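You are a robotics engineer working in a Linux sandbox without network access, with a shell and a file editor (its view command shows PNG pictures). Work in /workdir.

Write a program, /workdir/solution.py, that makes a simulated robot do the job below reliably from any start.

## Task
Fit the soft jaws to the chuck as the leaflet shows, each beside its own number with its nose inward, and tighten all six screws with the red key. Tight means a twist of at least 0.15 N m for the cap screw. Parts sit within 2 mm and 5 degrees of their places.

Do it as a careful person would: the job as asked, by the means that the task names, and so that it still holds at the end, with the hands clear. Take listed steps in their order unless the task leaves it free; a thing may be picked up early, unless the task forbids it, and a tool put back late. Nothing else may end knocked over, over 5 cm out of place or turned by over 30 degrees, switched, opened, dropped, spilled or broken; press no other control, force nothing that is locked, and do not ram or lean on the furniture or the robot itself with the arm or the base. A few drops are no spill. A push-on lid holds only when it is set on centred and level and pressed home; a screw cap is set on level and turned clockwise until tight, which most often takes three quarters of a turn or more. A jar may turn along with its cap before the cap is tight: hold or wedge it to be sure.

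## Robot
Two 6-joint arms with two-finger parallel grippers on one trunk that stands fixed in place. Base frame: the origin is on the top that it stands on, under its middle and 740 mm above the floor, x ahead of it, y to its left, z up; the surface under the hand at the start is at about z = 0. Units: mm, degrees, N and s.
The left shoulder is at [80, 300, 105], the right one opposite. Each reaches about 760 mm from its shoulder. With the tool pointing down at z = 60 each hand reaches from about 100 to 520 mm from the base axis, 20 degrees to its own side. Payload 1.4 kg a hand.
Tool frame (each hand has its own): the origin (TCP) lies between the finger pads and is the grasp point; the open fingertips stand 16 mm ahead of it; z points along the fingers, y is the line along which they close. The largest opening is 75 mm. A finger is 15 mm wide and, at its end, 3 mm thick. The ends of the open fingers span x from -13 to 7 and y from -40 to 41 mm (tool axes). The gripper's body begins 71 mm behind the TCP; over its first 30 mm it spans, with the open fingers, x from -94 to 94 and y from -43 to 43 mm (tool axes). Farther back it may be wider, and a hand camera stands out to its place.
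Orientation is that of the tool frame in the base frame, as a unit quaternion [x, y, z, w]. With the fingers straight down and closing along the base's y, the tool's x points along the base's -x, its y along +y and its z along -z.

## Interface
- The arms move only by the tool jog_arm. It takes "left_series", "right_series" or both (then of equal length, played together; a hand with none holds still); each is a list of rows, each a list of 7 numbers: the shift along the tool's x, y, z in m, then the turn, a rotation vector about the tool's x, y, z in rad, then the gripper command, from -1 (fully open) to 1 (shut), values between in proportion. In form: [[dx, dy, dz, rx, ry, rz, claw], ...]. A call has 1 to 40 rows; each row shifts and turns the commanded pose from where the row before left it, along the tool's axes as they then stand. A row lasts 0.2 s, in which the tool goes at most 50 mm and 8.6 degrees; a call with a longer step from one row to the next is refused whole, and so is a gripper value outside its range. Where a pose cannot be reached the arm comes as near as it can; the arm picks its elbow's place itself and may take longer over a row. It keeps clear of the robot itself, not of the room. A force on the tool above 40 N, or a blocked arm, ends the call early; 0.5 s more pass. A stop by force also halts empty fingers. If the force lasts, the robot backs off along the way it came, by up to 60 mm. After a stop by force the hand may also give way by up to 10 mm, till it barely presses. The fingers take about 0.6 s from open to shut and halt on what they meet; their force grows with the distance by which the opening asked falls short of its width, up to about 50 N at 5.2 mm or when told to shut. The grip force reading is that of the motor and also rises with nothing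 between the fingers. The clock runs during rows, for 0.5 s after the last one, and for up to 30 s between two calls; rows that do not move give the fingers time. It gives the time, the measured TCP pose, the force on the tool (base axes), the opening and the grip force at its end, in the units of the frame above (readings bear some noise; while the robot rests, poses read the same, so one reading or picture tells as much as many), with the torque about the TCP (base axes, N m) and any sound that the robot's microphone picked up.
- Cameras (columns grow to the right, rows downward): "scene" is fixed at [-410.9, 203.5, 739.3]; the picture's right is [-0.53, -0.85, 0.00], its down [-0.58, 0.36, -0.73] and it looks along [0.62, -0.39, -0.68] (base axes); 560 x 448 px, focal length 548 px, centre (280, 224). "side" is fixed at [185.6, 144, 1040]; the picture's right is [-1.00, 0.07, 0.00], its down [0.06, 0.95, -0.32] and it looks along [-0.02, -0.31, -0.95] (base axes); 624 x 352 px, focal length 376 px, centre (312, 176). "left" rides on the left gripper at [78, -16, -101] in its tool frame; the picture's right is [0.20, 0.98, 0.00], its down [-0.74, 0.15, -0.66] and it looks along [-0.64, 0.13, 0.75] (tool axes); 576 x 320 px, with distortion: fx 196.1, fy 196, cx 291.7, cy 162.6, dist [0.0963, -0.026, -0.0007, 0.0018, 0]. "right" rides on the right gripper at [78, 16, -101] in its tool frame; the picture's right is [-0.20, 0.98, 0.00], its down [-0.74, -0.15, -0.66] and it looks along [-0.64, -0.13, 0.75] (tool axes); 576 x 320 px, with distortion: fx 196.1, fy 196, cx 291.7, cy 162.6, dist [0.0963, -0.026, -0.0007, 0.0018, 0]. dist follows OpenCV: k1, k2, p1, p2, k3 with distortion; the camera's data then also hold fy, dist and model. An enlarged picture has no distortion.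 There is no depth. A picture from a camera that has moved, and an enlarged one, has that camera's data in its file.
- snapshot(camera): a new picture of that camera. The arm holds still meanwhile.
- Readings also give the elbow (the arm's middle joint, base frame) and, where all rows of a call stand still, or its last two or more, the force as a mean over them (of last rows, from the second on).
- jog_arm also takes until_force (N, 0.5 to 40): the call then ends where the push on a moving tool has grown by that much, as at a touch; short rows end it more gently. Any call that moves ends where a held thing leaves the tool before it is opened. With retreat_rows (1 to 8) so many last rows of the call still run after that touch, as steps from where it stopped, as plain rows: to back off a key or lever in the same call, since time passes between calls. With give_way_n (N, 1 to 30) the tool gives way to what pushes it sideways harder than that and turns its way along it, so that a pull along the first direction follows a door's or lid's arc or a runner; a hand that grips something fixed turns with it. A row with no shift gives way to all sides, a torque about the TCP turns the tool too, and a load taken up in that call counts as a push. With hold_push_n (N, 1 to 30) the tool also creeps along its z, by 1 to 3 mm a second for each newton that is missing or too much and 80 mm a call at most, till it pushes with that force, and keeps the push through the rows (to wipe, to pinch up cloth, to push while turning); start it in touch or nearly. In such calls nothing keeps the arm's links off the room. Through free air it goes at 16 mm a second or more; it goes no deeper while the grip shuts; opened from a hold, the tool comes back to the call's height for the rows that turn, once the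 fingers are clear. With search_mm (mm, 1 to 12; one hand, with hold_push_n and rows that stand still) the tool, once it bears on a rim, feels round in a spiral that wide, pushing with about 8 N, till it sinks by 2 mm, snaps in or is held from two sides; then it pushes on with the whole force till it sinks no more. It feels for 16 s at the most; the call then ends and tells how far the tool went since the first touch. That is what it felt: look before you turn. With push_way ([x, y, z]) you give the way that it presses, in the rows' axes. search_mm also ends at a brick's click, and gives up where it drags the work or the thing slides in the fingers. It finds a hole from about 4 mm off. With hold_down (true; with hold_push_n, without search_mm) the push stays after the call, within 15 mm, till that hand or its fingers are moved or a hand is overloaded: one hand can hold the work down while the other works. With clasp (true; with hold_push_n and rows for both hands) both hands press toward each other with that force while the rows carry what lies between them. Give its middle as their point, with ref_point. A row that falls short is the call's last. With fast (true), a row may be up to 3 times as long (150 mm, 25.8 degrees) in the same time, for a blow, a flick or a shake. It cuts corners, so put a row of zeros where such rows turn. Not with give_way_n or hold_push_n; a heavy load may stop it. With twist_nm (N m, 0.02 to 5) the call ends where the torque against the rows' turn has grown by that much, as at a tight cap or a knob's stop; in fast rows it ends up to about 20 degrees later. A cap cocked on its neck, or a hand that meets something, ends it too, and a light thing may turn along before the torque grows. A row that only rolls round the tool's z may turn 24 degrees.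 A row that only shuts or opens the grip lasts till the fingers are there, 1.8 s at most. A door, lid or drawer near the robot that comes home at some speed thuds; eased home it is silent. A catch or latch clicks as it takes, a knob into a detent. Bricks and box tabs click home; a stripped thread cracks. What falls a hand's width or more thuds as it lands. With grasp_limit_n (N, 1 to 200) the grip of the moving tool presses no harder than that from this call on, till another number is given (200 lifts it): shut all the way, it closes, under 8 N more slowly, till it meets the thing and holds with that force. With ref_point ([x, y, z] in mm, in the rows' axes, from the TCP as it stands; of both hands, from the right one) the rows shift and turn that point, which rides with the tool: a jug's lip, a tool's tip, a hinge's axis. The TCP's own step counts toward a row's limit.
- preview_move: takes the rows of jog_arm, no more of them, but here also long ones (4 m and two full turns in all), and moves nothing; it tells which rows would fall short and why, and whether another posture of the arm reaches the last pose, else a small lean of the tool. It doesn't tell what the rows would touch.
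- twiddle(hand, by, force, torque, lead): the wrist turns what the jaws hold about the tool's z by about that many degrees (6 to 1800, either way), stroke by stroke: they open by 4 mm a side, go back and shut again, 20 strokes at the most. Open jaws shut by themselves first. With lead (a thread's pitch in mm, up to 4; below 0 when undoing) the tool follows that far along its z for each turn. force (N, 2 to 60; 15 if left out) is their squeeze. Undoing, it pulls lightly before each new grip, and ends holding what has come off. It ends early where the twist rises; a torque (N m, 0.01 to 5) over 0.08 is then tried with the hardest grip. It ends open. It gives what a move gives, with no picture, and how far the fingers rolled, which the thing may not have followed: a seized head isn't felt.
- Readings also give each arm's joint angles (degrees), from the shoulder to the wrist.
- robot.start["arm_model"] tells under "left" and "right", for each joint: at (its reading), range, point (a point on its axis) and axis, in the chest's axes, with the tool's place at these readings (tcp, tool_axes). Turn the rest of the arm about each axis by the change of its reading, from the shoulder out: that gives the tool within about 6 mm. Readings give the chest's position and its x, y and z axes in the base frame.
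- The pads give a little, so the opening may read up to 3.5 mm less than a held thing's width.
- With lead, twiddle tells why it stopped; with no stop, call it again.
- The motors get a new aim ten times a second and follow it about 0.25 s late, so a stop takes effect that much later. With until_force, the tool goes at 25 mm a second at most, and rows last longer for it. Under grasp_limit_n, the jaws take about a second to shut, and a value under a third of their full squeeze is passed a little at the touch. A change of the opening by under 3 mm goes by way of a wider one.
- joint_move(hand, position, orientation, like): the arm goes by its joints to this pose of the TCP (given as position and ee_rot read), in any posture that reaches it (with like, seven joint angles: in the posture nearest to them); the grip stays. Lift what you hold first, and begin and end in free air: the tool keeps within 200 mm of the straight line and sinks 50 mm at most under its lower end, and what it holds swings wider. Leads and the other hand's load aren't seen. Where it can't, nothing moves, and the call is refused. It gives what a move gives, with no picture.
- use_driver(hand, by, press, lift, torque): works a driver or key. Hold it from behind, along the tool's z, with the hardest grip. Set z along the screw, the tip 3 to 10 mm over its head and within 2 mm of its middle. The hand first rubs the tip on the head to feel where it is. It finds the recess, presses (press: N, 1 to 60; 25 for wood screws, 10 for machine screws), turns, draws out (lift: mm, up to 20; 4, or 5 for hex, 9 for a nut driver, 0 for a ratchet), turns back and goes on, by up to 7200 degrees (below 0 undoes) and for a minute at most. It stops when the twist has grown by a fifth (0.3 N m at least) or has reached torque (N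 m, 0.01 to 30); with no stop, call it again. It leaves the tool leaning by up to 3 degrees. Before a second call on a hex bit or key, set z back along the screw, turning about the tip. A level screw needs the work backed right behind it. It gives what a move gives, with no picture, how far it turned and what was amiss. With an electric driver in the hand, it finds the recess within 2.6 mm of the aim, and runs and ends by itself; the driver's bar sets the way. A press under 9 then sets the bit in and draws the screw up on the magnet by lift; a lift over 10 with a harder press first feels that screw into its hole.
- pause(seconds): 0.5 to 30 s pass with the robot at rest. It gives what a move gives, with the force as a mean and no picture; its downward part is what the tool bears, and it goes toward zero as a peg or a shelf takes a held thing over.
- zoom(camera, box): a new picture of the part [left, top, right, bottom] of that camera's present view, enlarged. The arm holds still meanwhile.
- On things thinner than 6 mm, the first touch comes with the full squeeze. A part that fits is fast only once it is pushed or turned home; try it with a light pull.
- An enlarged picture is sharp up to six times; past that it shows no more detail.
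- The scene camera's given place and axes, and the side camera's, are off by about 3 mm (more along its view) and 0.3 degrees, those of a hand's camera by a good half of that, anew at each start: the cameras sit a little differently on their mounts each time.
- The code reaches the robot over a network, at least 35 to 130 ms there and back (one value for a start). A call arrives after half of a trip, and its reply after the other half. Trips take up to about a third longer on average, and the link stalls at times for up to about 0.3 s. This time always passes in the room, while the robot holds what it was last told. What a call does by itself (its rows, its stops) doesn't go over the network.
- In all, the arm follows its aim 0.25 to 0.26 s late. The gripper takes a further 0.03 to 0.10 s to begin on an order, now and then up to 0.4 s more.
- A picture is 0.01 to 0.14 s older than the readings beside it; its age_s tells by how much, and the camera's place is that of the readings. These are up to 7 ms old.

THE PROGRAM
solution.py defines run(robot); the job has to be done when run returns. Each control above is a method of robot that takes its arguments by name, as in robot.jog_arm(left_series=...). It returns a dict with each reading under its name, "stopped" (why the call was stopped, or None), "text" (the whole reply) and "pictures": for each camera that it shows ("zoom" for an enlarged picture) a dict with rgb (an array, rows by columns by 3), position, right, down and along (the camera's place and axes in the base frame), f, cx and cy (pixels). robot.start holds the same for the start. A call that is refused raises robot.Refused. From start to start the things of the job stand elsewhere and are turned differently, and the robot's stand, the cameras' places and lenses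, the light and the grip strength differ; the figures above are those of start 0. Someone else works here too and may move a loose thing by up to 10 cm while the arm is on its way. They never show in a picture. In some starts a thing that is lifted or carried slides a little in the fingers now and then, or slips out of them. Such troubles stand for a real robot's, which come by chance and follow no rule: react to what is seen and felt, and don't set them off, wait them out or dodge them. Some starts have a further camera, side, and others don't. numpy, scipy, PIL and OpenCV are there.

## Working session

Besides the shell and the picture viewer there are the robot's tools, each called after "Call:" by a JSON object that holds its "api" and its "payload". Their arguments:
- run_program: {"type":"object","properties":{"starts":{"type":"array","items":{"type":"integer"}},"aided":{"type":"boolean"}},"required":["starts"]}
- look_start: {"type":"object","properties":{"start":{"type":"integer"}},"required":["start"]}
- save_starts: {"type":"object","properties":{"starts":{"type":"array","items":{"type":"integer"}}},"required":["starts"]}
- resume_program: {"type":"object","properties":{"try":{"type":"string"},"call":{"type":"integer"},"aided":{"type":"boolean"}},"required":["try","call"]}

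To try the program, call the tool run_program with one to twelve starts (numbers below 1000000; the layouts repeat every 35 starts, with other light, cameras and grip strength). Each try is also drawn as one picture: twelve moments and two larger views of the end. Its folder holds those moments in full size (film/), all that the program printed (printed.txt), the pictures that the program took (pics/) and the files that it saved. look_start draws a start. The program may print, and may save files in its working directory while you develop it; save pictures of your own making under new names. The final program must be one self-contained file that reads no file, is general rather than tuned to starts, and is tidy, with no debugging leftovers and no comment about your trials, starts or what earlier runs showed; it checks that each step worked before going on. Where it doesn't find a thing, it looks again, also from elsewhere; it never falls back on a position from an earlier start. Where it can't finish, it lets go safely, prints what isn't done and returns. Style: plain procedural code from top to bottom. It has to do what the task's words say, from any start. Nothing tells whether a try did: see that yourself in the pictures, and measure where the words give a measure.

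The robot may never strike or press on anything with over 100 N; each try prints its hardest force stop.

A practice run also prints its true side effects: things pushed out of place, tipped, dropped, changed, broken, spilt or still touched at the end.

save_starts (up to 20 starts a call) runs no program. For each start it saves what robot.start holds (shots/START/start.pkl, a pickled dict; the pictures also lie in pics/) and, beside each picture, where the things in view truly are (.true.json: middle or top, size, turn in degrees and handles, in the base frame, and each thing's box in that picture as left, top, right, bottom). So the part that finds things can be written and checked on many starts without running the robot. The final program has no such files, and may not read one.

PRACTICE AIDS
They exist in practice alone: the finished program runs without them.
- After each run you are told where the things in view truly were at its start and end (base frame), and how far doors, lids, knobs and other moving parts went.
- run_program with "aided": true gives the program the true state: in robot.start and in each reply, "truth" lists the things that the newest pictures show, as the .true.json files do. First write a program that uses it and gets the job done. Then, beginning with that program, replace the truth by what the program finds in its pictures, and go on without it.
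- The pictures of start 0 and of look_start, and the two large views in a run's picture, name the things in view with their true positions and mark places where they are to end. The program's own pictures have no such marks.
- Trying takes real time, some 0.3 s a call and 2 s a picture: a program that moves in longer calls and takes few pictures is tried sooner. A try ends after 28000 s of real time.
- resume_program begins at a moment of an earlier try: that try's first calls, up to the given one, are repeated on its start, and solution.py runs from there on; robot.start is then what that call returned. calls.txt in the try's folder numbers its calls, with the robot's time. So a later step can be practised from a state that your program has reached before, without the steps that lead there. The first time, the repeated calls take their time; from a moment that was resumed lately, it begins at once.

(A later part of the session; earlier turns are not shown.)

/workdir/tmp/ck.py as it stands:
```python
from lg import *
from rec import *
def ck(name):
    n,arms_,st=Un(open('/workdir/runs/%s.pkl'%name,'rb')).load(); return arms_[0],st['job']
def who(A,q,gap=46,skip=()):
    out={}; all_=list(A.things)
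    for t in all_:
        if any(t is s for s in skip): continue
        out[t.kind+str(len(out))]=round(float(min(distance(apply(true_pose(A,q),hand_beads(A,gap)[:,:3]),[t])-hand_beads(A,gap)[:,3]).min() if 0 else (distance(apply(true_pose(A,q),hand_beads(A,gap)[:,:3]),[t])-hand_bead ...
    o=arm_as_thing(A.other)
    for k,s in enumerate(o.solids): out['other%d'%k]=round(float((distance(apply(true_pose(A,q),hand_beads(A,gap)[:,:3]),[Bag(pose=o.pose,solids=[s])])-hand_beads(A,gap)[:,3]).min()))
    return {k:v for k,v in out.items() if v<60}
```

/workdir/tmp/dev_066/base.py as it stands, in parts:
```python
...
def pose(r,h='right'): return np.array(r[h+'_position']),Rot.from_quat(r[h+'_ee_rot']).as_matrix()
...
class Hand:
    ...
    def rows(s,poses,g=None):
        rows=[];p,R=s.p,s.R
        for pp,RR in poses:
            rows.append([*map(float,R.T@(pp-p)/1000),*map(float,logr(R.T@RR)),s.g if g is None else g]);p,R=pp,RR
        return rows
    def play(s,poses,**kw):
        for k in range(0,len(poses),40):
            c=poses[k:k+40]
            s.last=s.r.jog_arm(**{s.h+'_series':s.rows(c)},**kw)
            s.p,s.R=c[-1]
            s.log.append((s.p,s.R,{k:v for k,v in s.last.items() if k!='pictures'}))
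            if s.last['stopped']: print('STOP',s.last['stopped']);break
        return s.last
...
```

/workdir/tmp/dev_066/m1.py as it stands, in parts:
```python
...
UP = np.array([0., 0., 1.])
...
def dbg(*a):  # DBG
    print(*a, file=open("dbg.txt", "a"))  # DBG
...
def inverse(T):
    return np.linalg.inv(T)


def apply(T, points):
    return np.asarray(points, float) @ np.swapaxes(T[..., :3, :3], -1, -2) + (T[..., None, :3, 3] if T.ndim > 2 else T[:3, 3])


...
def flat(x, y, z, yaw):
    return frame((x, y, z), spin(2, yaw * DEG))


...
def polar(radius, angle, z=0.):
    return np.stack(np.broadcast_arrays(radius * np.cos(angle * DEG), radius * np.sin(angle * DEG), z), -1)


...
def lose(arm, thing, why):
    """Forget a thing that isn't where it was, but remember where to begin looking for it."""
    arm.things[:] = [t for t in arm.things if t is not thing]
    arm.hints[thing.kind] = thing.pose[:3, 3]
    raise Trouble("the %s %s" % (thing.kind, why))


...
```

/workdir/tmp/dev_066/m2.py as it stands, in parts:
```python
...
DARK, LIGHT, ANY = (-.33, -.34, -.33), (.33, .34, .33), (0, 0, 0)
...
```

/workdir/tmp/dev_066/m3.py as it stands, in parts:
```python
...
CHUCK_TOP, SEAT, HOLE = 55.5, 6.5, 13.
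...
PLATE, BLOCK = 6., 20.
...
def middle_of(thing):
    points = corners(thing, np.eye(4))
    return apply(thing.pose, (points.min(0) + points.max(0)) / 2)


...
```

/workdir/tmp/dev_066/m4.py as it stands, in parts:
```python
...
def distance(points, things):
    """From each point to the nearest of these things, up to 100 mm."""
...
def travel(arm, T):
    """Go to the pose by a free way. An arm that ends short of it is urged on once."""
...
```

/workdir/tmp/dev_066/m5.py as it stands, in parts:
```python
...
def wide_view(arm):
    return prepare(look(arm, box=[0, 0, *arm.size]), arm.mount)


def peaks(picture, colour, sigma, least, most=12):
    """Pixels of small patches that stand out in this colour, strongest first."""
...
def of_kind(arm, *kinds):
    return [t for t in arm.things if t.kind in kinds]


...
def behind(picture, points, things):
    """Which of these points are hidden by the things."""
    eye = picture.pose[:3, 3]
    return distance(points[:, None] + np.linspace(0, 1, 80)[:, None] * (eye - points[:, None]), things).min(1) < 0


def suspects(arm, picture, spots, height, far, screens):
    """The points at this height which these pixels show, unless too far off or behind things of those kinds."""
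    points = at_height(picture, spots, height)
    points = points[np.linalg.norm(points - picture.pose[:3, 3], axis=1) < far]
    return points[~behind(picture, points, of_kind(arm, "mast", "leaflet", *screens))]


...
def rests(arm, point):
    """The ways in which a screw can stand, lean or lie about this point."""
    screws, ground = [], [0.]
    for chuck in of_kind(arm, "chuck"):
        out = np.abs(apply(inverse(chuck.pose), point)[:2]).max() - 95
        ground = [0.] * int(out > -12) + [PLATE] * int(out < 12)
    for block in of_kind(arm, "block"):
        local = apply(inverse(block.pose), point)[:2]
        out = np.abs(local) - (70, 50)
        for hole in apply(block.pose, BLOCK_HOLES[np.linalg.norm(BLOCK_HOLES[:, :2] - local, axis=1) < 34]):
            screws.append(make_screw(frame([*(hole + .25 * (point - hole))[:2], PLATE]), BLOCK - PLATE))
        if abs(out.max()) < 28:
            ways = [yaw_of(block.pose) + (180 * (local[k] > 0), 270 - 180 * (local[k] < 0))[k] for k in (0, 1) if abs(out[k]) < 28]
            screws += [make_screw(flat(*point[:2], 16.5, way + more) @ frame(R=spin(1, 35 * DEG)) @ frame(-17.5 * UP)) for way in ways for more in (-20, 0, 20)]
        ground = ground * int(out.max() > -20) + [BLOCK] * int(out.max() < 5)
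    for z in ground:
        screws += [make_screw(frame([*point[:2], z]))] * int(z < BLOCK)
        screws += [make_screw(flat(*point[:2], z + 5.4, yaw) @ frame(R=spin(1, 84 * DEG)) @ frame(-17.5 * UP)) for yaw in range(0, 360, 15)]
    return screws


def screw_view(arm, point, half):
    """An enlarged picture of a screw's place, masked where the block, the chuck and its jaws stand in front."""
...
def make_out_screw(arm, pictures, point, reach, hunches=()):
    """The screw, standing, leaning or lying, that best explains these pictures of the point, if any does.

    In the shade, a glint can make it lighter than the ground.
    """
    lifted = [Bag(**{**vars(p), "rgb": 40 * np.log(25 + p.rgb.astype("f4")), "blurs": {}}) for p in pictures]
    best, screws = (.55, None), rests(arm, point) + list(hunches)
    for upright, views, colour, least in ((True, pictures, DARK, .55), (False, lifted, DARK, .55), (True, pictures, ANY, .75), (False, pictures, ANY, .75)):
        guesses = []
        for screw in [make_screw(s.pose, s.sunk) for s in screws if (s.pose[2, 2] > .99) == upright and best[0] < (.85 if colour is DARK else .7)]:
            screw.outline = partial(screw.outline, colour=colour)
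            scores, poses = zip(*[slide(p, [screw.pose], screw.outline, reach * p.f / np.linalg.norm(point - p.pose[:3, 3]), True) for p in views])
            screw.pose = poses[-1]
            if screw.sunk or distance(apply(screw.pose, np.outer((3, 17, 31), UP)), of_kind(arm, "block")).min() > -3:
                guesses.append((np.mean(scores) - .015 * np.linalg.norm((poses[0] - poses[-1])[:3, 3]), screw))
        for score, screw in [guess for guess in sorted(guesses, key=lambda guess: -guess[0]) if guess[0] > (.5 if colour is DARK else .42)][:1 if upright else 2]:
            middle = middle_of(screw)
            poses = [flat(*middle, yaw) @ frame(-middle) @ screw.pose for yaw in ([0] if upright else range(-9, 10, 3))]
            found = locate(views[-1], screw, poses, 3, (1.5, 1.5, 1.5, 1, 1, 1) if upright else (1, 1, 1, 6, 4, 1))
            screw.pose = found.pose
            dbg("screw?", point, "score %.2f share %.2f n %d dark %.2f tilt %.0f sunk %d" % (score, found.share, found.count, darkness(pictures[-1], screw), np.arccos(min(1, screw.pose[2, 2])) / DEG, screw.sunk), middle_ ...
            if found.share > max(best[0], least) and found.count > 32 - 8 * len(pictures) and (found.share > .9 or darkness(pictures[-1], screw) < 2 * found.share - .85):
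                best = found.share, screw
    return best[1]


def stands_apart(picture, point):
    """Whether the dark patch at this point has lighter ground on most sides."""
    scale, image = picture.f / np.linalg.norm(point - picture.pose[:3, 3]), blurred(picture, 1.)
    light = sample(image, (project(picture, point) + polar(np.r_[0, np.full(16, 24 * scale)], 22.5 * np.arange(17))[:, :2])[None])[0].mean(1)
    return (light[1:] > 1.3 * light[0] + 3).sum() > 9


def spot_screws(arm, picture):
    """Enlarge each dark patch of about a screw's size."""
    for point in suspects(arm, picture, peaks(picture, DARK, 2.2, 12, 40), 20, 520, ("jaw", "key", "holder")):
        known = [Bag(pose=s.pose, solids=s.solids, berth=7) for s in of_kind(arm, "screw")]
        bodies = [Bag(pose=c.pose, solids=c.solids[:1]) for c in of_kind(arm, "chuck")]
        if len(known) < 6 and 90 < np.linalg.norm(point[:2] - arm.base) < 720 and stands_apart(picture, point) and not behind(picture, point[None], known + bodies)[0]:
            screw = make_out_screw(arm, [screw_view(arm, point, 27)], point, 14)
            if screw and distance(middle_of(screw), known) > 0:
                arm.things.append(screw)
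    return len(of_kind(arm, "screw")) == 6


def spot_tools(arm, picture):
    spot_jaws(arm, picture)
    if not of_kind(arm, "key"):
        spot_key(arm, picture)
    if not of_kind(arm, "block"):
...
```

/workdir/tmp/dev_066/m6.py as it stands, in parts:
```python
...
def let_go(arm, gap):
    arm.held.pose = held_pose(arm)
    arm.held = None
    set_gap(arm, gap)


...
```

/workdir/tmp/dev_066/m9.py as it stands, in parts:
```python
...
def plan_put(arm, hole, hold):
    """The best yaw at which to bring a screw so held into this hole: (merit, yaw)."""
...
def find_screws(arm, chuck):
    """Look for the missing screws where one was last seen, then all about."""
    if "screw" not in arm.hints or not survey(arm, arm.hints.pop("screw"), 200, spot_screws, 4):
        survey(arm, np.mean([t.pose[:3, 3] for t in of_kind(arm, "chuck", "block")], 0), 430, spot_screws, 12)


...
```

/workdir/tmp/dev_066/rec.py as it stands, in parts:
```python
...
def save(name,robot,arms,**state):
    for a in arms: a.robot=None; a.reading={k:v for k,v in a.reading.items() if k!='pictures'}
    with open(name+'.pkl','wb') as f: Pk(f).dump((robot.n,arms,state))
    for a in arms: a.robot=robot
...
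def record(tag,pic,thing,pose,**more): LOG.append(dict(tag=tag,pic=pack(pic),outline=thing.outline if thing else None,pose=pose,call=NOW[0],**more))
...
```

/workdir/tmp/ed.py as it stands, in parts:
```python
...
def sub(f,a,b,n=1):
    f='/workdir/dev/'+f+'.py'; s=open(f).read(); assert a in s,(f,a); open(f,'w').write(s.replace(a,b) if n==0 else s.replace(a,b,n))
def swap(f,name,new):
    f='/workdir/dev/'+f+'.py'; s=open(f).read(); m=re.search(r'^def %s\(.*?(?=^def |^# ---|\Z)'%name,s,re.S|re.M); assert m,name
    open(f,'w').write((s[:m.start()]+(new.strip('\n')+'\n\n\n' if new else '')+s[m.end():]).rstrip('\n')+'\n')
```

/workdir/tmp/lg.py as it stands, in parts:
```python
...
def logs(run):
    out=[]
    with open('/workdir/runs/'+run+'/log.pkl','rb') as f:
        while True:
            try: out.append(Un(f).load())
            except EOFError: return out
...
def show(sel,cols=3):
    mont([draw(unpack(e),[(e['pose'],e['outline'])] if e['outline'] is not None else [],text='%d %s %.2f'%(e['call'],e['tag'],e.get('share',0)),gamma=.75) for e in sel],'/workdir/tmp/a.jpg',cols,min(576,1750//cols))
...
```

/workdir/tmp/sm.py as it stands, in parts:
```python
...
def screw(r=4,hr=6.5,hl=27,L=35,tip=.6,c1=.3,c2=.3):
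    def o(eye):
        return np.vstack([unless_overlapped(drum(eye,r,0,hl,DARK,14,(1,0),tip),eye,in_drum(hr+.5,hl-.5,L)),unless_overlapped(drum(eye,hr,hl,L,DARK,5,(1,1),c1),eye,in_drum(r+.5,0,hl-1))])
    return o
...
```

```bash
cd /workdir/tmp; grep -n "TROUBLE\|^pick\|== step\|views" ../runs/066_start87/dbg.txt | cut -c1-120 | sed -n '14,72p'; n=$(grep -n "TROUBLE the screw" ../runs/066_start87/dbg.txt | head -1 | cut -d: -f1); sed -n "$((n-12)),$((n))p" ../runs/066_start87/dbg.txt | cut -c1-150
```

```text
248:pick 1.29 [ 591.96 -458.49   -0.8 ] [-13.86  51.46  51.11  51.44  16.19  30.32] angle 30 30.0
249:   views [2 2 2 2 2 2 2 2] 2
260:== step 7 call 385 at 655 s cpu 79 sim 486
261:pick 1.29 [ 459.47 -310.5    -0.04] [-2.56 29.69 84.56 57.88  6.82 37.28] angle 10 30.0
262:   views [1 2 0 1 0 0 0 0 0] 3
269:TROUBLE the screw isn't where it was seen
270:== step 8 call 391 at 668 s cpu 84 sim 499
333:pick 1.33 [ 578.59 -367.67   -0.32] [-7.43 39.07 73.13 38.22  1.19  2.79] angle 30 30.0
334:   views [2 3 2 3 2 3 2 2 2] 3
346:== step 9 call 483 at 803 s cpu 114 sim 607
347:pick 1.07 [ 455.56 -312.09    6.58] [-2.67 28.65 84.58 59.79  8.42 44.56] angle 10 30.0
348:   views [2 0 1 0 0 0 0 0 1] 3
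355:TROUBLE the screw isn't where it was seen
356:== step 10 call 489 at 817 s cpu 119 sim 622
469:TROUBLE a screw isn't found
470:== step 11 call 584 at 971 s cpu 171 sim 729
484:pick 1.54 [ 460.37 -309.28    0.14] [-2.29 29.54 84.76 57.56  7.02 37.51] angle 10 30.0
485:   views [2 1 1 0 0 0 0 0 0] 3
487:TROUBLE the screw isn't where it was seen
488:== step 12 call 606 at 1005 s cpu 182 sim 757
495:pick 1.46 [ 455.78 -312.14    6.01] [-3.16 27.73 86.13 58.24  7.44 44.19] angle 10 30.0
496:   views [0 2 0 1 0 0 2 1 0] 3
503:TROUBLE the screw isn't where it was seen
504:== step 13 call 622 at 1029 s cpu 188 sim 781
562:pick 1.47 [ 455.99 -310.21    7.03] [-2.27 28.92 84.1  59.39  7.36 37.49] angle 10 30.0
563:   views [0 1 0 0 0 0 0 0 1] 3
566:TROUBLE the screw isn't where it was seen
567:== step 14 call 680 at 1115 s cpu 217 sim 844
634:pick 1.53 [ 455.36 -311.68    6.72] [-2.6  29.12 83.83 60.53  8.44 44.63] angle 10 30.0
635:   views [2 0 1 0 0 0 0 2 0] 3
642:TROUBLE the screw isn't where it was seen
643:== step 15 call 745 at 1210 s cpu 249 sim 922
655:pick 1.7 [ 459.31 -308.83    0.34] [-2.33 29.57 84.66 57.88  6.84 37.5 ] angle 10 30.0
656:   views [1 0 0 0 0 0 0 0 0] 3
662:TROUBLE the screw isn't where it was seen
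663:== step 16 call 767 at 1241 s cpu 259 sim 952
756:TROUBLE a screw isn't found
757:== step 17 call 860 at 1365 s cpu 300 sim 1044
839:TROUBLE a screw isn't found
840:== step 18 call 931 at 1469 s cpu 334 sim 1125
923:TROUBLE a screw isn't found
924:== step 19 call 1010 at 1578 s cpu 374 sim 1210
947:pick 1.76 [ 459.87 -310.18   -0.04] [-2.46 29.31 85.14 57.27  6.93 37.36] angle 10 30.0
948:   views [1 2 0 0 0 0 0 0 3] 3
951:TROUBLE the screw isn't where it was seen
952:== step 20 call 1042 at 1616 s cpu 385 sim 1245
1004:pick 1.4 [ 455.46 -309.43    6.91] [-2.17 29.35 83.48 60.07  7.37 37.6 ] angle 10 30.0
1005:   views [1 0 0 0 0 0 0 1 0] 3
1021:== step 21 call 1123 at 1717 s cpu 408 sim 1341
1099:== step 22 call 1251 at 2014 s cpu 412 sim 1591
1168:== step 23 call 1347 at 2417 s cpu 415 sim 1795
1246:== step 24 call 1466 at 2893 s cpu 421 sim 2024
1322:== step 25 call 1576 at 3327 s cpu 426 sim 2242
1403:== step 26 call 1702 at 3851 s cpu 432 sim 2479
1474:== step 27 call 1799 at 4299 s cpu 436 sim 2686
1483:== step 28 call 1824 at 4371 s cpu 437 sim 2729
1484:== step 29 call 1824 at 4371 s cpu 437 sim 2729
   deeper -9.73776960732495
   release [ -2.8    0.31 -19.59]
   in hole 0.85 52 [-0.21 -0.03 -1.11  0.23  0.67 -0.05] 0.85 17 [12.93 -0.15  2.31] 0.08951415
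== step 7 call 385 at 655 s cpu 79 sim 486
pick 1.29 [ 459.47 -310.5    -0.04] [-2.56 29.69 84.56 57.88  6.82 37.28] angle 10 30.0
   views [1 2 0 1 0 0 0 0 0] 3
screw? [ 459.49 -310.51   17.46] score 0.56 share 0.25 n 12 dark 0.20 tilt 0 sunk 0 [ 458.48 -321.3    17.5 ] 
screw? [ 459.49 -310.51   17.46] score 0.60 share 0.30 n 13 dark 0.53 tilt 85 sunk 0 [ 460.03 -313.9     5.29] 
screw? [ 459.49 -310.51   17.46] score 0.57 share 0.32 n 12 dark 0.41 tilt 84 sunk 0 [ 459.9  -310.65   11.44] 
screw? [ 459.49 -310.51   17.46] score 0.48 share 0.83 n 20 dark 0.18 tilt 0 sunk 0 [ 455.68 -312.63   18.  ] any
screw? [ 459.49 -310.51   17.46] score 0.61 share 0.33 n 19 dark 0.88 tilt 82 sunk 0 [ 463.51 -313.09    5.95] any
screw? [ 459.49 -310.51   17.46] score 0.59 share 0.21 n 12 dark 0.83 tilt 85 sunk 0 [ 463.01 -311.25   11.13] any
TROUBLE the screw isn't where it was seen
```

```bash
cd /workdir/tmp; python - <<'E'
from PIL import Image, ImageDraw
import glob
ims=[]
for s in (39,63,65,67,69,79,86,87,93,96,111):
    f=sorted(glob.glob('/workdir/runs/066_start%d/film/*.png'%s))[-1]; im=Image.open(f).convert('RGB')
    w,h=im.size; im=im.crop((int(w*.25),int(h*.12),int(w*.9),int(h*.77))).resize((437,350),Image.LANCZOS); ImageDraw.Draw(im).text((4,4),str(s),fill='yellow'); ims.append(im)
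M=Image.new('RGB',(437*4,350*3))
for i,im in enumerate(ims): M.paste(im,(437*(i%4),350*(i//4)))
M.save('b.jpg',quality=90)
E
```

```text
(no output)
```

View /workdir/tmp/b.jpg

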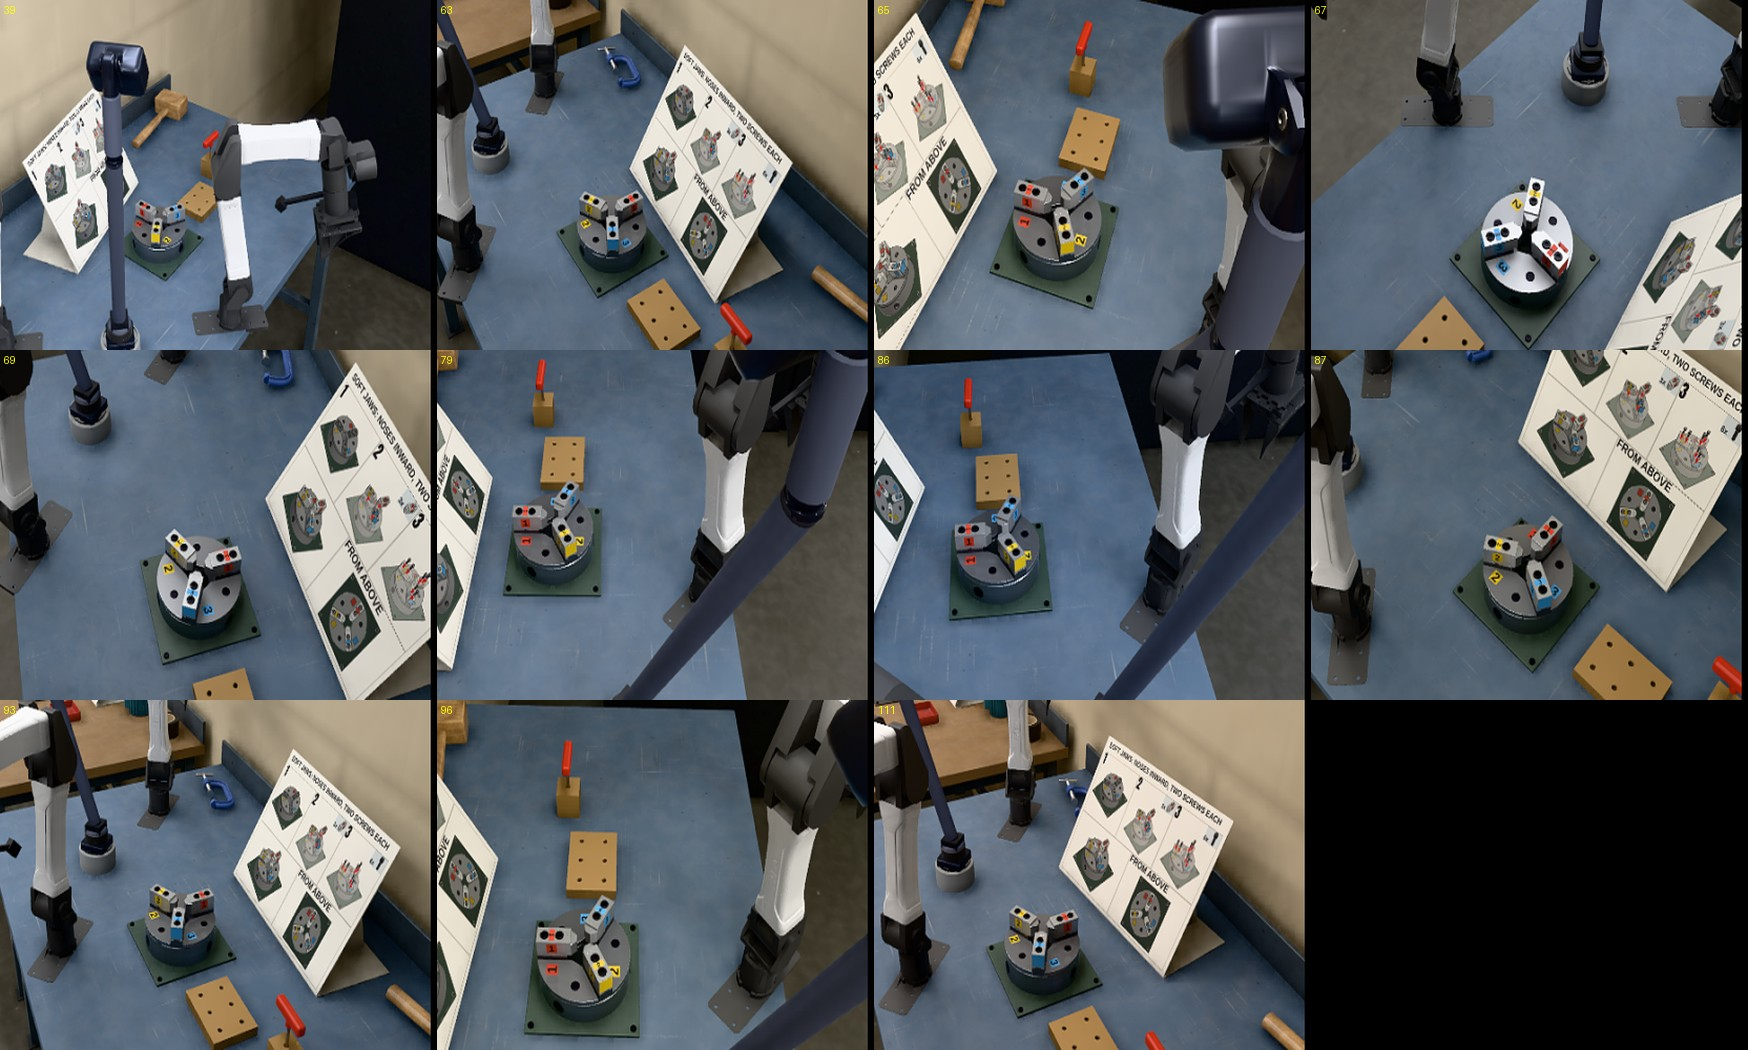

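```bash
cd /workdir/tmp; sed -n '349,354p;486p;497,502p;564,565p;636,641p;657,661p;949,950p;1006,1012p' ../runs/066_start87/dbg.txt | cut -c1-130; cat > h6.py <<'E'
from ck import *
L=[e for e in logs('066_start87') if e['tag']=='screw']
sel=[]
for lo,hi in ((386,391),(484,489),(600,606),(618,622),(676,680),(741,745),(763,767),(1038,1042),(1090,1102)):
    c=[e for e in L if lo<=e['call']<=hi]
    ids={}
    for e in c:
        k=e['pic'].rgb.tobytes()[-200:]
        if k not in ids or e['share']>ids[k]['share']: ids[k]=e
    sel+=list(ids.values())[-2:]
show(sel[:16],4)
E
python h6.py
```

```text
screw? [ 455.61 -311.92   24.08] score 0.55 share 0.19 n 7 dark 1.02 tilt 1 sunk 0 [ 464.44 -299.23   24.19] 
screw? [ 455.61 -311.92   24.08] score 0.58 share 0.35 n 18 dark 0.78 tilt 83 sunk 0 [ 463.66 -305.5    11.56] 
screw? [ 455.61 -311.92   24.08] score 0.57 share 0.40 n 24 dark 1.81 tilt 82 sunk 0 [ 461.18 -307.09   12.01] 
screw? [ 455.61 -311.92   24.08] score 0.62 share 0.85 n 46 dark 1.68 tilt 0 sunk 0 [ 458.62 -308.67   18.71] any
screw? [ 455.61 -311.92   24.08] score 0.60 share 0.32 n 19 dark 0.71 tilt 84 sunk 0 [ 460.99 -305.83   11.54] any
screw? [ 455.61 -311.92   24.08] score 0.58 share 0.32 n 19 dark 0.74 tilt 81 sunk 0 [ 464.56 -303.64    6.22] any
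screw? [ 460.29 -309.23   17.64] score 0.43 share 0.24 n 13 dark 0.85 tilt 83 sunk 0 [ 463.52 -310.82    5.54] any
screw? [ 455.55 -312.23   23.5 ] score 0.56 share 0.23 n 10 dark 0.70 tilt 0 sunk 0 [ 468.46 -296.93   17.36] 
screw? [ 455.55 -312.23   23.5 ] score 0.59 share 0.38 n 23 dark 1.81 tilt 83 sunk 0 [ 461.16 -307.5    11.79] 
screw? [ 455.55 -312.23   23.5 ] score 0.59 share 0.33 n 16 dark 0.75 tilt 82 sunk 0 [ 463.64 -305.97   11.87] 
screw? [ 455.55 -312.23   23.5 ] score 0.62 share 0.85 n 46 dark 1.58 tilt 0 sunk 0 [ 458.6  -309.03   18.65] any
screw? [ 455.55 -312.23   23.5 ] score 0.62 share 0.33 n 20 dark 0.76 tilt 82 sunk 0 [ 460.4  -306.72   11.99] any
screw? [ 455.55 -312.23   23.5 ] score 0.60 share 0.32 n 19 dark 0.83 tilt 82 sunk 0 [ 464.54 -303.95    6.02] any
screw? [ 456.08 -310.06   24.52] score 0.53 share 0.28 n 13 dark 0.54 tilt 1 sunk 0 [ 449.62 -309.16   25.09] 
screw? [ 456.08 -310.06   24.52] score 0.49 share 0.87 n 47 dark 2.47 tilt 0 sunk 0 [ 458.1  -308.1    18.71] any
screw? [ 455.55 -311.51   24.22] score 0.57 share 0.26 n 10 dark 0.89 tilt 0 sunk 0 [ 468.82 -296.68   16.88] 
screw? [ 455.55 -311.51   24.22] score 0.59 share 0.27 n 15 dark 1.37 tilt 82 sunk 0 [ 468.25 -304.3     5.94] 
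screw? [ 455.55 -311.51   24.22] score 0.57 share 0.40 n 24 dark 1.69 tilt 83 sunk 0 [ 461.1  -307.39   11.87] 
screw? [ 455.55 -311.51   24.22] score 0.63 share 0.83 n 45 dark 1.60 tilt 0 sunk 0 [ 458.62 -308.86   18.59] any
screw? [ 455.55 -311.51   24.22] score 0.61 share 0.33 n 20 dark 0.69 tilt 83 sunk 0 [ 460.79 -306.33   11.59] any
screw? [ 455.55 -311.51   24.22] score 0.61 share 0.33 n 20 dark 0.70 tilt 82 sunk 0 [ 464.63 -304.01    5.99] any
screw? [ 459.31 -308.84   17.84] score 0.53 share 0.38 n 18 dark 0.81 tilt 81 sunk 0 [ 463.48 -303.71   12.08] 
screw? [ 459.31 -308.84   17.84] score 0.51 share 0.31 n 15 dark 0.77 tilt 81 sunk 0 [ 467.94 -300.79    5.57] 
screw? [ 459.31 -308.84   17.84] score 0.60 share 0.88 n 46 dark 1.60 tilt 0 sunk 0 [ 458.41 -307.03   18.95] any
screw? [ 459.31 -308.84   17.84] score 0.54 share 0.30 n 18 dark 0.57 tilt 81 sunk 0 [ 464.16 -301.5     6.11] any
screw? [ 459.31 -308.84   17.84] score 0.53 share 0.37 n 22 dark 0.62 tilt 83 sunk 0 [ 463.18 -307.07   11.88] any
screw? [ 459.76 -310.16   17.46] score 0.47 share 0.30 n 16 dark 0.75 tilt 84 sunk 0 [ 462.61 -312.84    5.53] any
screw? [ 459.76 -310.16   17.46] score 0.46 share 0.32 n 17 dark 0.80 tilt 85 sunk 0 [ 462.78 -310.16   11.29] any
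screw? [ 455.7  -309.3    24.41] score 0.65 share 0.85 n 39 dark 0.86 tilt 1 sunk 0 [ 454.52 -311.54   24.46] 
screw? [ 455.7  -309.3    24.41] score 0.55 share 0.27 n 14 dark 0.86 tilt 86 sunk 0 [ 451.38 -307.19   11.03] 
screw? [ 455.7  -309.3    24.41] score 0.55 share 0.23 n 14 dark 0.79 tilt 85 sunk 0 [ 453.55 -306.47    5.37] 
screw? [ 455.7  -309.3    24.41] score 0.60 share 0.91 n 42 dark 0.78 tilt 1 sunk 0 [ 456.13 -310.08   19.1 ] any
at grasp [-1.86  1.16  0.4  -0.21 -0.52  0.25]
grasp screw 11.9 53.8
in hand 0.39 13 [ 1.83 -1.61  1.93 -0.59 -0.15  0.  ] gap 11.9
```

View /workdir/tmp/a.jpg

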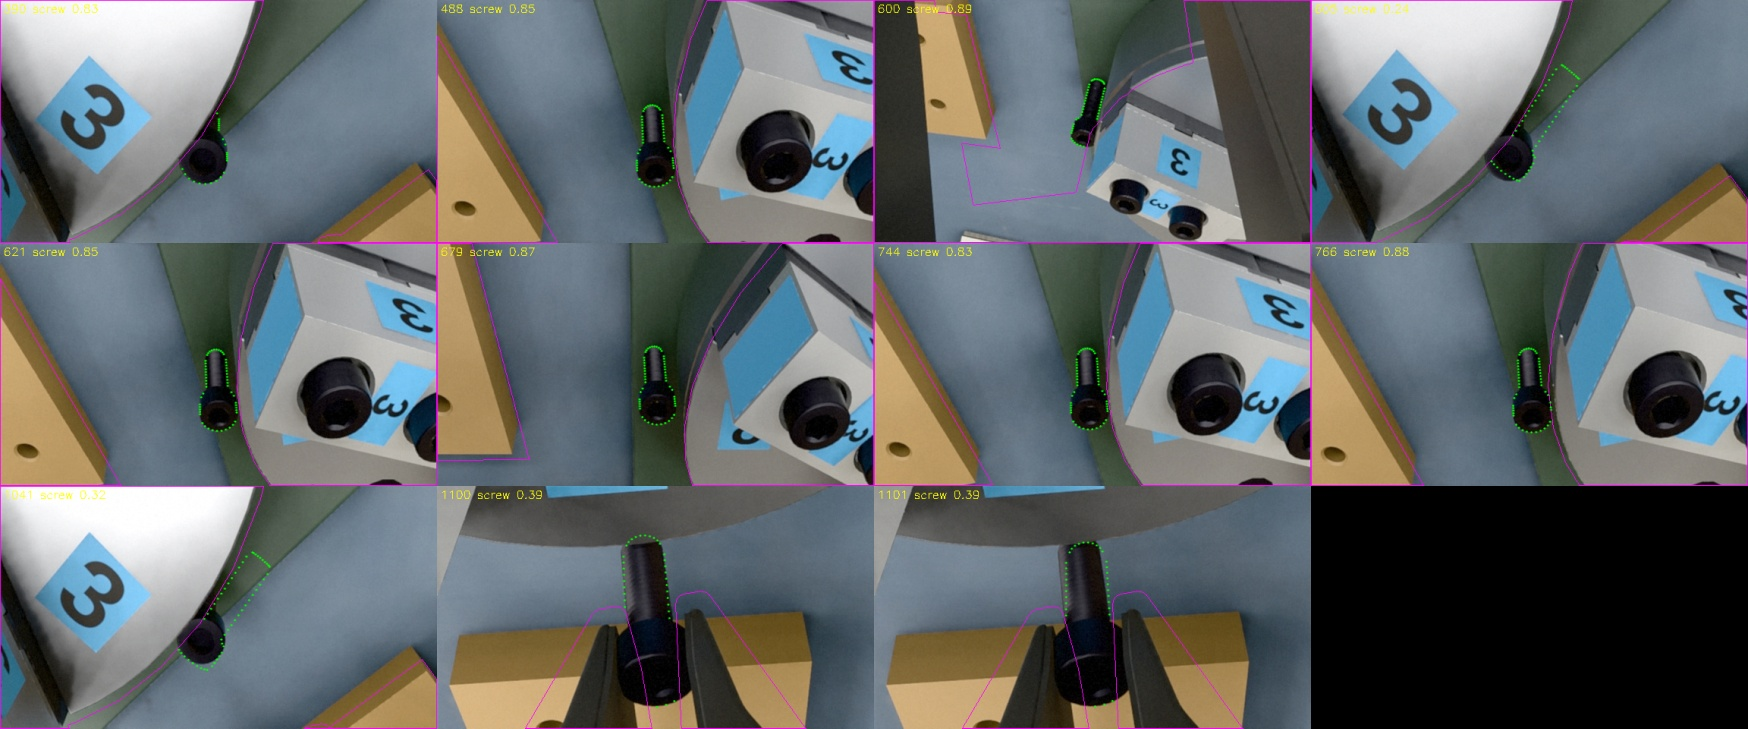

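```bash
cd /workdir/tmp; cat > h7.py <<'E'
from ck import *
import glob,re,collections
for f in sorted(glob.glob('/workdir/runs/06[56]*/dbg.txt')):
    run=f.split('/')[-2]; rows=[]
    for l in open(f):
        m=re.match(r'screw\? \[.*?\] score (\S+) share (\S+) n (\d+) dark (\S+) tilt (\d+) sunk (\d+) \[(.*?)\] ?(any)?',l)
        if m: rows.append((float(m[2]),int(m[3]),float(m[4]),int(m[5]),np.array(m[7].split(),float),bool(m[8])))
    if not rows: continue
    picks=[np.array(m.split(),float) for m in re.findall(r'^pick \S+ \[(.*?)\]',open(f).read(),re.M)]
    if len(picks)<6: continue
    out=collections.Counter()
    for s,n,d,t,p,a in rows:
        near=min(np.linalg.norm((p-k)[:2]) for k in picks)
        if s>.6 and near>22 and n>24: print(run,'FALSE?',s,n,d,t,p,a,round(near))
        if s>.7 and near<=22 and d>=2*s-.85: out[tuple((p[:2]/30).round())]+=1
    if out: print(run,'true but too light',dict(out))
A,job=ck('066_start87/s9'); c=job.chuck; print([(s[0][:3,3],s[1],s[2]) for s in c.solids],getattr(c,'berth',0))
for p in ([458.6,-309,3],[455.5,-312,3],[456.13,-310.08,3]): print(apply(inverse(c.pose),p),distance(np.array([p]),[c]))
E
python h7.py | cut -c1-150; n=$(grep -n "TROUBLE the key doesn't" ../runs/066_start63/dbg.txt | head -1 | cut -d: -f1); sed -n "$((n-32)),\$p" ../runs/066_start63/dbg.txt | cut -c1-110
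```

```text
065_start42 true but too light {(np.float64(16.0), np.float64(-9.0)): 17, (np.float64(16.0), np.float64(-10.0)): 1}
065_start49 true but too light {(np.float64(13.0), np.float64(-8.0)): 2}
066_start39 true but too light {(np.float64(13.0), np.float64(-11.0)): 1, (np.float64(21.0), np.float64(-8.0)): 1}
066_start69 FALSE? 0.64 34 1.19 85 [ 675.57 -415.16    4.79] True 25
066_start87 true but too light {(np.float64(15.0), np.float64(-10.0)): 11, (np.float64(19.0), np.float64(-12.0)): 1}
[(array([  0.  ,   0.  , -27.75]), array([82.5 , 82.5 , 27.75]), 82.5), (array([  0. ,   0. , -52.5]), array([95., 95.,  3.]), 0.0), (array([55.,  0.,
[  8.46 -92.41 -52.5 ] [-2.59]
[  4.15 -92.33 -52.5 ] [-2.67]
[  5.95 -91.43 -52.5 ] [-3.]
   wring 3 0.07
   wring 6 0.29
   wring 9 0.35
== step 16 call 1106 at 2602 s cpu 60 sim 2003
      key 0.86 70 [ 3.72  0.27  5.15  0.21 -2.12  0.08] gap 17.1
swivel 2.0 65.0 62.87750267878281
      key 0.96 75 [-0.76  0.01 -0.1  -0.07  0.03 -0.1 ] gap 17.1
   level [6.39 3.59 1.24]
   feel 0 [1.86 1.35 0.16]
   feel 1 [0.35 1.07 0.51]
   feel 2 [ 1.6  -1.65  0.53]
   feel 3 [2.45 1.33 0.56]
   feel 4 [-2.02  0.31  0.46]
   feel 5 [ 4.62 -0.77  0.3 ]
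   feel 6 [0.45 3.21 0.41]
   feel 7 [-0.78 -2.09  0.44]
   feel 8 [5.58 1.26 0.82]
   feel 9 [-1.96  3.45  0.4 ]
   feel 10 [ 5.43 -0.67  0.6 ]
   feel 11 [3.62 4.89 0.61]
   feel 12 [-3.12 -0.84  0.19]
   feel 13 [6.96 0.17 0.63]
   feel 14 [-3.53  4.75  0.56]
   feel 15 [ 1.14 -3.11  0.47]
   feel 16 [5.23 3.08 0.91]
   feel 17 [-4.32 -0.06  0.76]
   feel 18 [ 7.28 -1.45  0.79]
   feel 19 [1.79 6.49 0.53]
   feel 20 [-1.72 -0.82  0.27]
   feel 21 [7.98 0.53 0.73]
   feel 22 [-4.38  4.53  0.47]
   feel 23 [ 2.56 -4.05  0.39]
TROUBLE the key doesn't find its holder
== step 17 call 1150 at 2765 s cpu 61 sim 2103
      key 0.99 78 [-8.36 -0.38 -4.06 -0.26  4.43  0.05] gap 17.1
swivel 2.0 35.0 39.43111215980981
      key 0.95 76 [ 0.48 -0.01  4.77  0.12  0.4   0.12] gap 17.1
swivel 2.0 65.0 65.40381057488707
      key 0.88 68 [-0.27 -0.04 -0.12 -0.13 -0.42 -0.15] gap 17.1
   level [ 7.43  5.03 -0.71]
   feel 0 [-3.12  2.16 -6.81]
   deeper -8.648577866823778
key down [-0.04  4.8   1.96]
key home 0.9279279279279279 103
== step 18 call 1185 at 2881 s cpu 62 sim 2164
== step 19 call 1185 at 2881 s cpu 62 sim 2164
```

```bash
cd /workdir/tmp; cat > p31.py <<'E'
from ed import *
sub('m5','(found.share > .9 or darkness','(found.share > .78 or darkness')
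sub('m5','''            if screw.sunk or distance(apply(screw.pose, np.outer((3, 17, 31), UP)), of_kind(arm, "block")).min() > -3:
''','''            axis = apply(screw.pose, np.outer((3, 17, 31), UP))
            if screw.sunk or distance(axis, of_kind(arm, "block")).min() > -3 and distance(axis, of_kind(arm, "chuck")).min() > -1.5:
''')
E
python p31.py; grep -h -c "" /dev/null; grep -B3 "TROUBLE.*slipped" ../runs/0[456]*/dbg.txt | grep "STOP" | cut -c1-190; sed -n '/^def peaks/,/^def spot_jaw(/p' ../dev/m5.py | awk '/^def /{p=($2 ~ /^(peaks|suspects|behind|middle_of|wide_view|viewpoints|spread_out|on_plane)/)} p'; sed -n '/^def make_chuck/,/^def make_jaw/p' ../dev/m3.py; grep -n "^CHUCK_TOP\|^PLATE\|CHUCK_TOP =" ../dev/*.py
```

```text
0
../runs/041_start56/dbg.txt-STOP stopped in row 18 (right hand): the held thing left the tool; the commanded pose is now the measured one 0.0 [-33.86 -23.62 115.71  73.81  13.78  42.98]
../runs/041_start56/dbg.txt-STOP stopped in row 4 (right hand): the held thing left the tool; the commanded pose is now the measured one 0.0 [ 35.36  12.71 113.84  56.33  -2.53  12.45]
../runs/041_start56/dbg.txt-STOP stopped in row 2 (right hand): the held thing left the tool; the commanded pose is now the measured one 0.0 [34.04 27.33 92.9  80.77 -4.55  8.04]
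../runs/041_start56/dbg.txt-STOP stopped in row 6 (right hand): the held thing left the tool; the commanded pose is now the measured one 0.0 [ 50.    22.01  95.34  70.54   5.02 -29.88]
../runs/041_start56/dbg.txt-STOP None 0.0 [40.49 27.91 92.22 81.31 -5.19  9.99]
../runs/042_start91/dbg.txt-STOP stopped in row 10 (right hand): the held thing left the tool; the commanded pose is now the measured one 0.0 [-37.88 -25.83 116.47  69.67 -24.23 -32.78]
../runs/053_start54/dbg.txt-STOP stopped in row 11 (right hand): the held thing left the tool; the commanded pose is now the measured one 0.0 [38.92 14.06 86.61 82.43 13.7  93.09]
../runs/053_start91/dbg.txt-STOP stopped in row 3 (right hand): the held thing left the tool; the commanded pose is now the measured one 0.0 [44.94 22.38 87.29 58.08 11.96 50.61]
../runs/053_start91/dbg.txt-STOP stopped in row 12 (right hand): the held thing left the tool; the commanded pose is now the measured one 0.0 [ 16.64 -12.01 115.48  65.45  11.69  49.92]
../runs/065_start39/dbg.txt-STOP stopped in row 11 (right hand): the held thing left the tool; the commanded pose is now the measured one 0.0 [47.27 20.32 86.57 64.36  2.08 39.17]
../runs/065_start39/dbg.txt-STOP None 18.3 [ 72.17  -5.31 123.    66.48  -0.54  -5.75]
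../runs/065_start39/dbg.txt-STOP None 0.0 [ 65.86  13.05 102.07  61.36  -1.64  -4.2 ]
../runs/065_start51/dbg.txt-STOP None 0.0 [31.61  6.   95.43 73.38  5.39 51.69]
../runs/065_start51/dbg.txt-STOP stopped in row 37 (right hand): the held thing left the tool; the commanded pose is now the measured one 0.0 [ 66.52 -14.57 130.65  65.04  -1.86 -92.18]
../runs/066_start69/dbg.txt-STOP None 0.0 [17.26 12.19 93.18 66.35  5.94 31.95]
def peaks(picture, colour, sigma, least, most=12):
    """Pixels of small patches that stand out in this colour, strongest first."""
    plane = picture.rgb.astype("f4") @ np.array(colour, "f4")
    if colour is DARK:
        plane = -60 * np.log(15 - plane)
    blob = cv2.GaussianBlur(plane, (0, 0), sigma) - cv2.GaussianBlur(plane, (0, 0), 3 * sigma)
    blob[picture.hidden > 0] = 0
    width = 2 * int(2.5 * sigma) + 1
    v, u = np.nonzero((blob >= cv2.dilate(blob, np.ones((width, width)))) & (blob > least))
    order = np.argsort(-blob[v, u])[:most]
    return np.c_[u, v][order].astype(float)


def viewpoints(arm, point, spot, yaws, tilts, leans, margin):
    """Free poses from which the point lies at that spot of the tool's frame, with their joint readings."""
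    yaw, tilt, lean = grid(bearing_of(arm, point) + np.array(yaws), tilts, leans)
    R = facing(yaw, tilt, lean)
    poses = frame(point - R @ np.array(spot, float), R)
    spare, free = rate(arm, poses, floor=arm.floor)
    poses = poses[(spare > 3) & (free > margin)]
    return poses, joints_for(arm, poses)


def spread_out(arm, poses, q, count):
    """That many of the poses, as unlike as can be, in an order that keeps the way short."""
    chosen = [np.argmin(span(q, arm.q))]
    while len(chosen) < min(count, len(q)):
        chosen.append(np.argmax(np.min([np.linalg.norm((q - q[k]) * [1, 1.5, 1.5, 1, 1.2, .7], axis=1) for k in chosen], 0)))
    here, order = arm.q, []
    while chosen:
        order.append(chosen.pop(np.argmin(span(q[chosen], here))))
        here = q[order[-1]]
    return poses[order]


def behind(picture, points, things):
    """Which of these points are hidden by the things."""
    eye = picture.pose[:3, 3]
    return distance(points[:, None] + np.linspace(0, 1, 80)[:, None] * (eye - points[:, None]), things).min(1) < 0


def suspects(arm, picture, spots, height, far, screens):
    """The points at this height which these pixels show, unless too far off or behind things of those kinds."""
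    points = at_height(picture, spots, height)
    points = points[np.linalg.norm(points - picture.pose[:3, 3], axis=1) < far]
    return points[~behind(picture, points, of_kind(arm, "mast", "leaflet", *screens))]


def make_chuck(pose):
    rows, solids = [], [post(82.5, -CHUCK_TOP, 0), solid((0, 0, PLATE / 2 - CHUCK_TOP), (95, 95, PLATE / 2))]
    for k in range(3):
        rows += [patch(polar(62, 30 + 120 * k), (10, 0, 0), (0, 9, 0), HUES[k]), ring(polar(58, 78 + 120 * k), 7.5, DARK),
                 ring((0, 0, -.8), 82.5, ANY, 14, 120 * k + 14, 120 * k + 106)]
        rows += [ring(polar(r, 120 * k, 8), 3.45, DARK, 10) for r in (42, 68)]
        solids.append(solid(polar(55, 120 * k, 4), (28, 13, 4), 0, spin(2, 120 * k * DEG)))
    return Bag(kind="chuck", pose=pose, outline=np.vstack(rows), solids=solids)


def seat_of(chuck, k):
    return chuck.pose @ flat(*polar(55, 120 * k, SEAT), 120 * k + 180)


def in_jaw(P):
    x, y, z = P[..., 0], np.abs(P[..., 1]), P[..., 2]
    return (x > -26) & (x < 42.9) & (y < np.minimum(13, 39.7 - .81 * x)) & (z > np.where(x < 25, .4, 4.1)) & (z < np.where(x < 32.9, 29.9, 24.4))


def jaw_outline(marks, edges, eye):
    return np.vstack([marks, unless_overlapped(edges.copy(), eye, in_jaw)])


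def make_jaw(k, pose):
../dev/m3.py:6:CHUCK_TOP, SEAT, HOLE = 55.5, 6.5, 13.
../dev/m3.py:8:PLATE, BLOCK = 6., 20.
```

```bash
cd /workdir/tmp; cat > p32.py <<'E'
from ed import *
sub('m3','return Bag(kind="chuck", pose=pose, outline=np.vstack(rows), solids=solids)','return Bag(kind="chuck", pose=pose, outline=np.vstack(rows), solids=solids, strewn=False)')
sub('m5','''        ground = [0.] * int(out > -12) + [PLATE] * int(out < 12)
''','''        ground = [CHUCK_TOP] if point[2] > CHUCK_TOP else [0.] * int(out > -12) + [PLATE] * int(out < 12)
''')
swap('m5','spot_screws','''
def spot_screws(arm, picture):
    """Enlarge each dark patch of about a screw's size; on the chuck's top, only once a screw has fallen."""
    spots, chuck = peaks(picture, DARK, 2.2, 12, 40), of_kind(arm, "chuck")[0]
    low, high = (suspects(arm, picture, spots, z, 520, ("jaw", "key", "holder")) for z in (20, CHUCK_TOP + 5))
    low = [p for p in low[~behind(picture, low, [Bag(pose=chuck.pose, solids=chuck.solids[:1])])] if stands_apart(picture, p)]
    bolts = apply(chuck.pose, polar(58, 78 + 120 * np.arange(3), 2))
    high = [p for p in high if chuck.strewn and 22 < np.linalg.norm(p - chuck.pose[:3, 3]) < 86 and np.linalg.norm(p - bolts, axis=1).min() > 7]
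    for point in high + low:
        known = [Bag(pose=s.pose, solids=s.solids, berth=7) for s in of_kind(arm, "screw")]
        if len(known) < 6 and 90 < np.linalg.norm(point[:2] - arm.base) < 720 and not behind(picture, point[None], known)[0]:
            screw = make_out_screw(arm, [screw_view(arm, point, 27)], point, 14)
            if screw and distance(middle_of(screw), known) > 0:
                arm.things.append(screw)
    return len(of_kind(arm, "screw")) == 6
''')
sub('m9','''    """Look for the missing screws where one was last seen, then all about."""
''','''    """Look for the missing screws where one was last seen, then all about."""
    chuck.strewn |= "screw" in arm.hints and arm.hints["screw"][2] > CHUCK_TOP
''')
E
python p32.py; grep "== step" ../runs/066_start111/dbg.txt | head -11; cat > x21.py <<'E'
def dropper(A,job):
    job.chuck.strewn=False
    space=globals(); _put=put_screw; offs=[(0,22,10),(6,-12,18),(0,9,18),(-15,30,25)]; last=[None]
    def put_(arm,chuck,hole):
        if offs and last[0] is not hole:
            last[0]=hole; o=offs.pop(0)
            yaw=plan_put(arm,hole,inverse(arm.grip))[1]
            travel(arm,flat(*apply(hole.jaw.pose,np.array([hole.x,0,30])+o),yaw)@inverse(arm.grip))
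            s=arm.held; let_go(arm,30); dbg('TEST DROP',o,s.pose[:3,3]); play(arm,[arm.aim]*5)
            record('wide',wide_view(arm),None,None)
            lose(arm,s,'was dropped for the test')
        return _put(arm,chuck,hole)
    space['put_screw']=put_
def all_in(A,job): return job.holes and all(h.screw for h in job.holes)
E
grep -n "def behind" -A4 ../dev/m5.py; python -c "
from ck import *
A,job=ck('066_start111/s3'); print(behind(Bag(pose=np.eye(4)),np.zeros((0,3)),A.things))"
```

```text
== step 0 call 81 at 139 s cpu 19 sim 99
== step 1 call 103 at 188 s cpu 20 sim 129
== step 2 call 118 at 220 s cpu 21 sim 156
== step 3 call 141 at 280 s cpu 22 sim 194
== step 4 call 156 at 314 s cpu 23 sim 220
== step 5 call 178 at 363 s cpu 24 sim 253
== step 6 call 214 at 412 s cpu 28 sim 296
== step 7 call 242 at 456 s cpu 29 sim 337
== step 8 call 269 at 495 s cpu 31 sim 375
== step 9 call 297 at 537 s cpu 32 sim 415
== step 10 call 325 at 574 s cpu 33 sim 456
192:def behind(picture, points, things):
193-    """Which of these points are hidden by the things."""
194-    eye = picture.pose[:3, 3]
195-    return distance(points[:, None] + np.linspace(0, 1, 80)[:, None] * (eye - points[:, None]), things).min(1) < 0
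196-
[]
```

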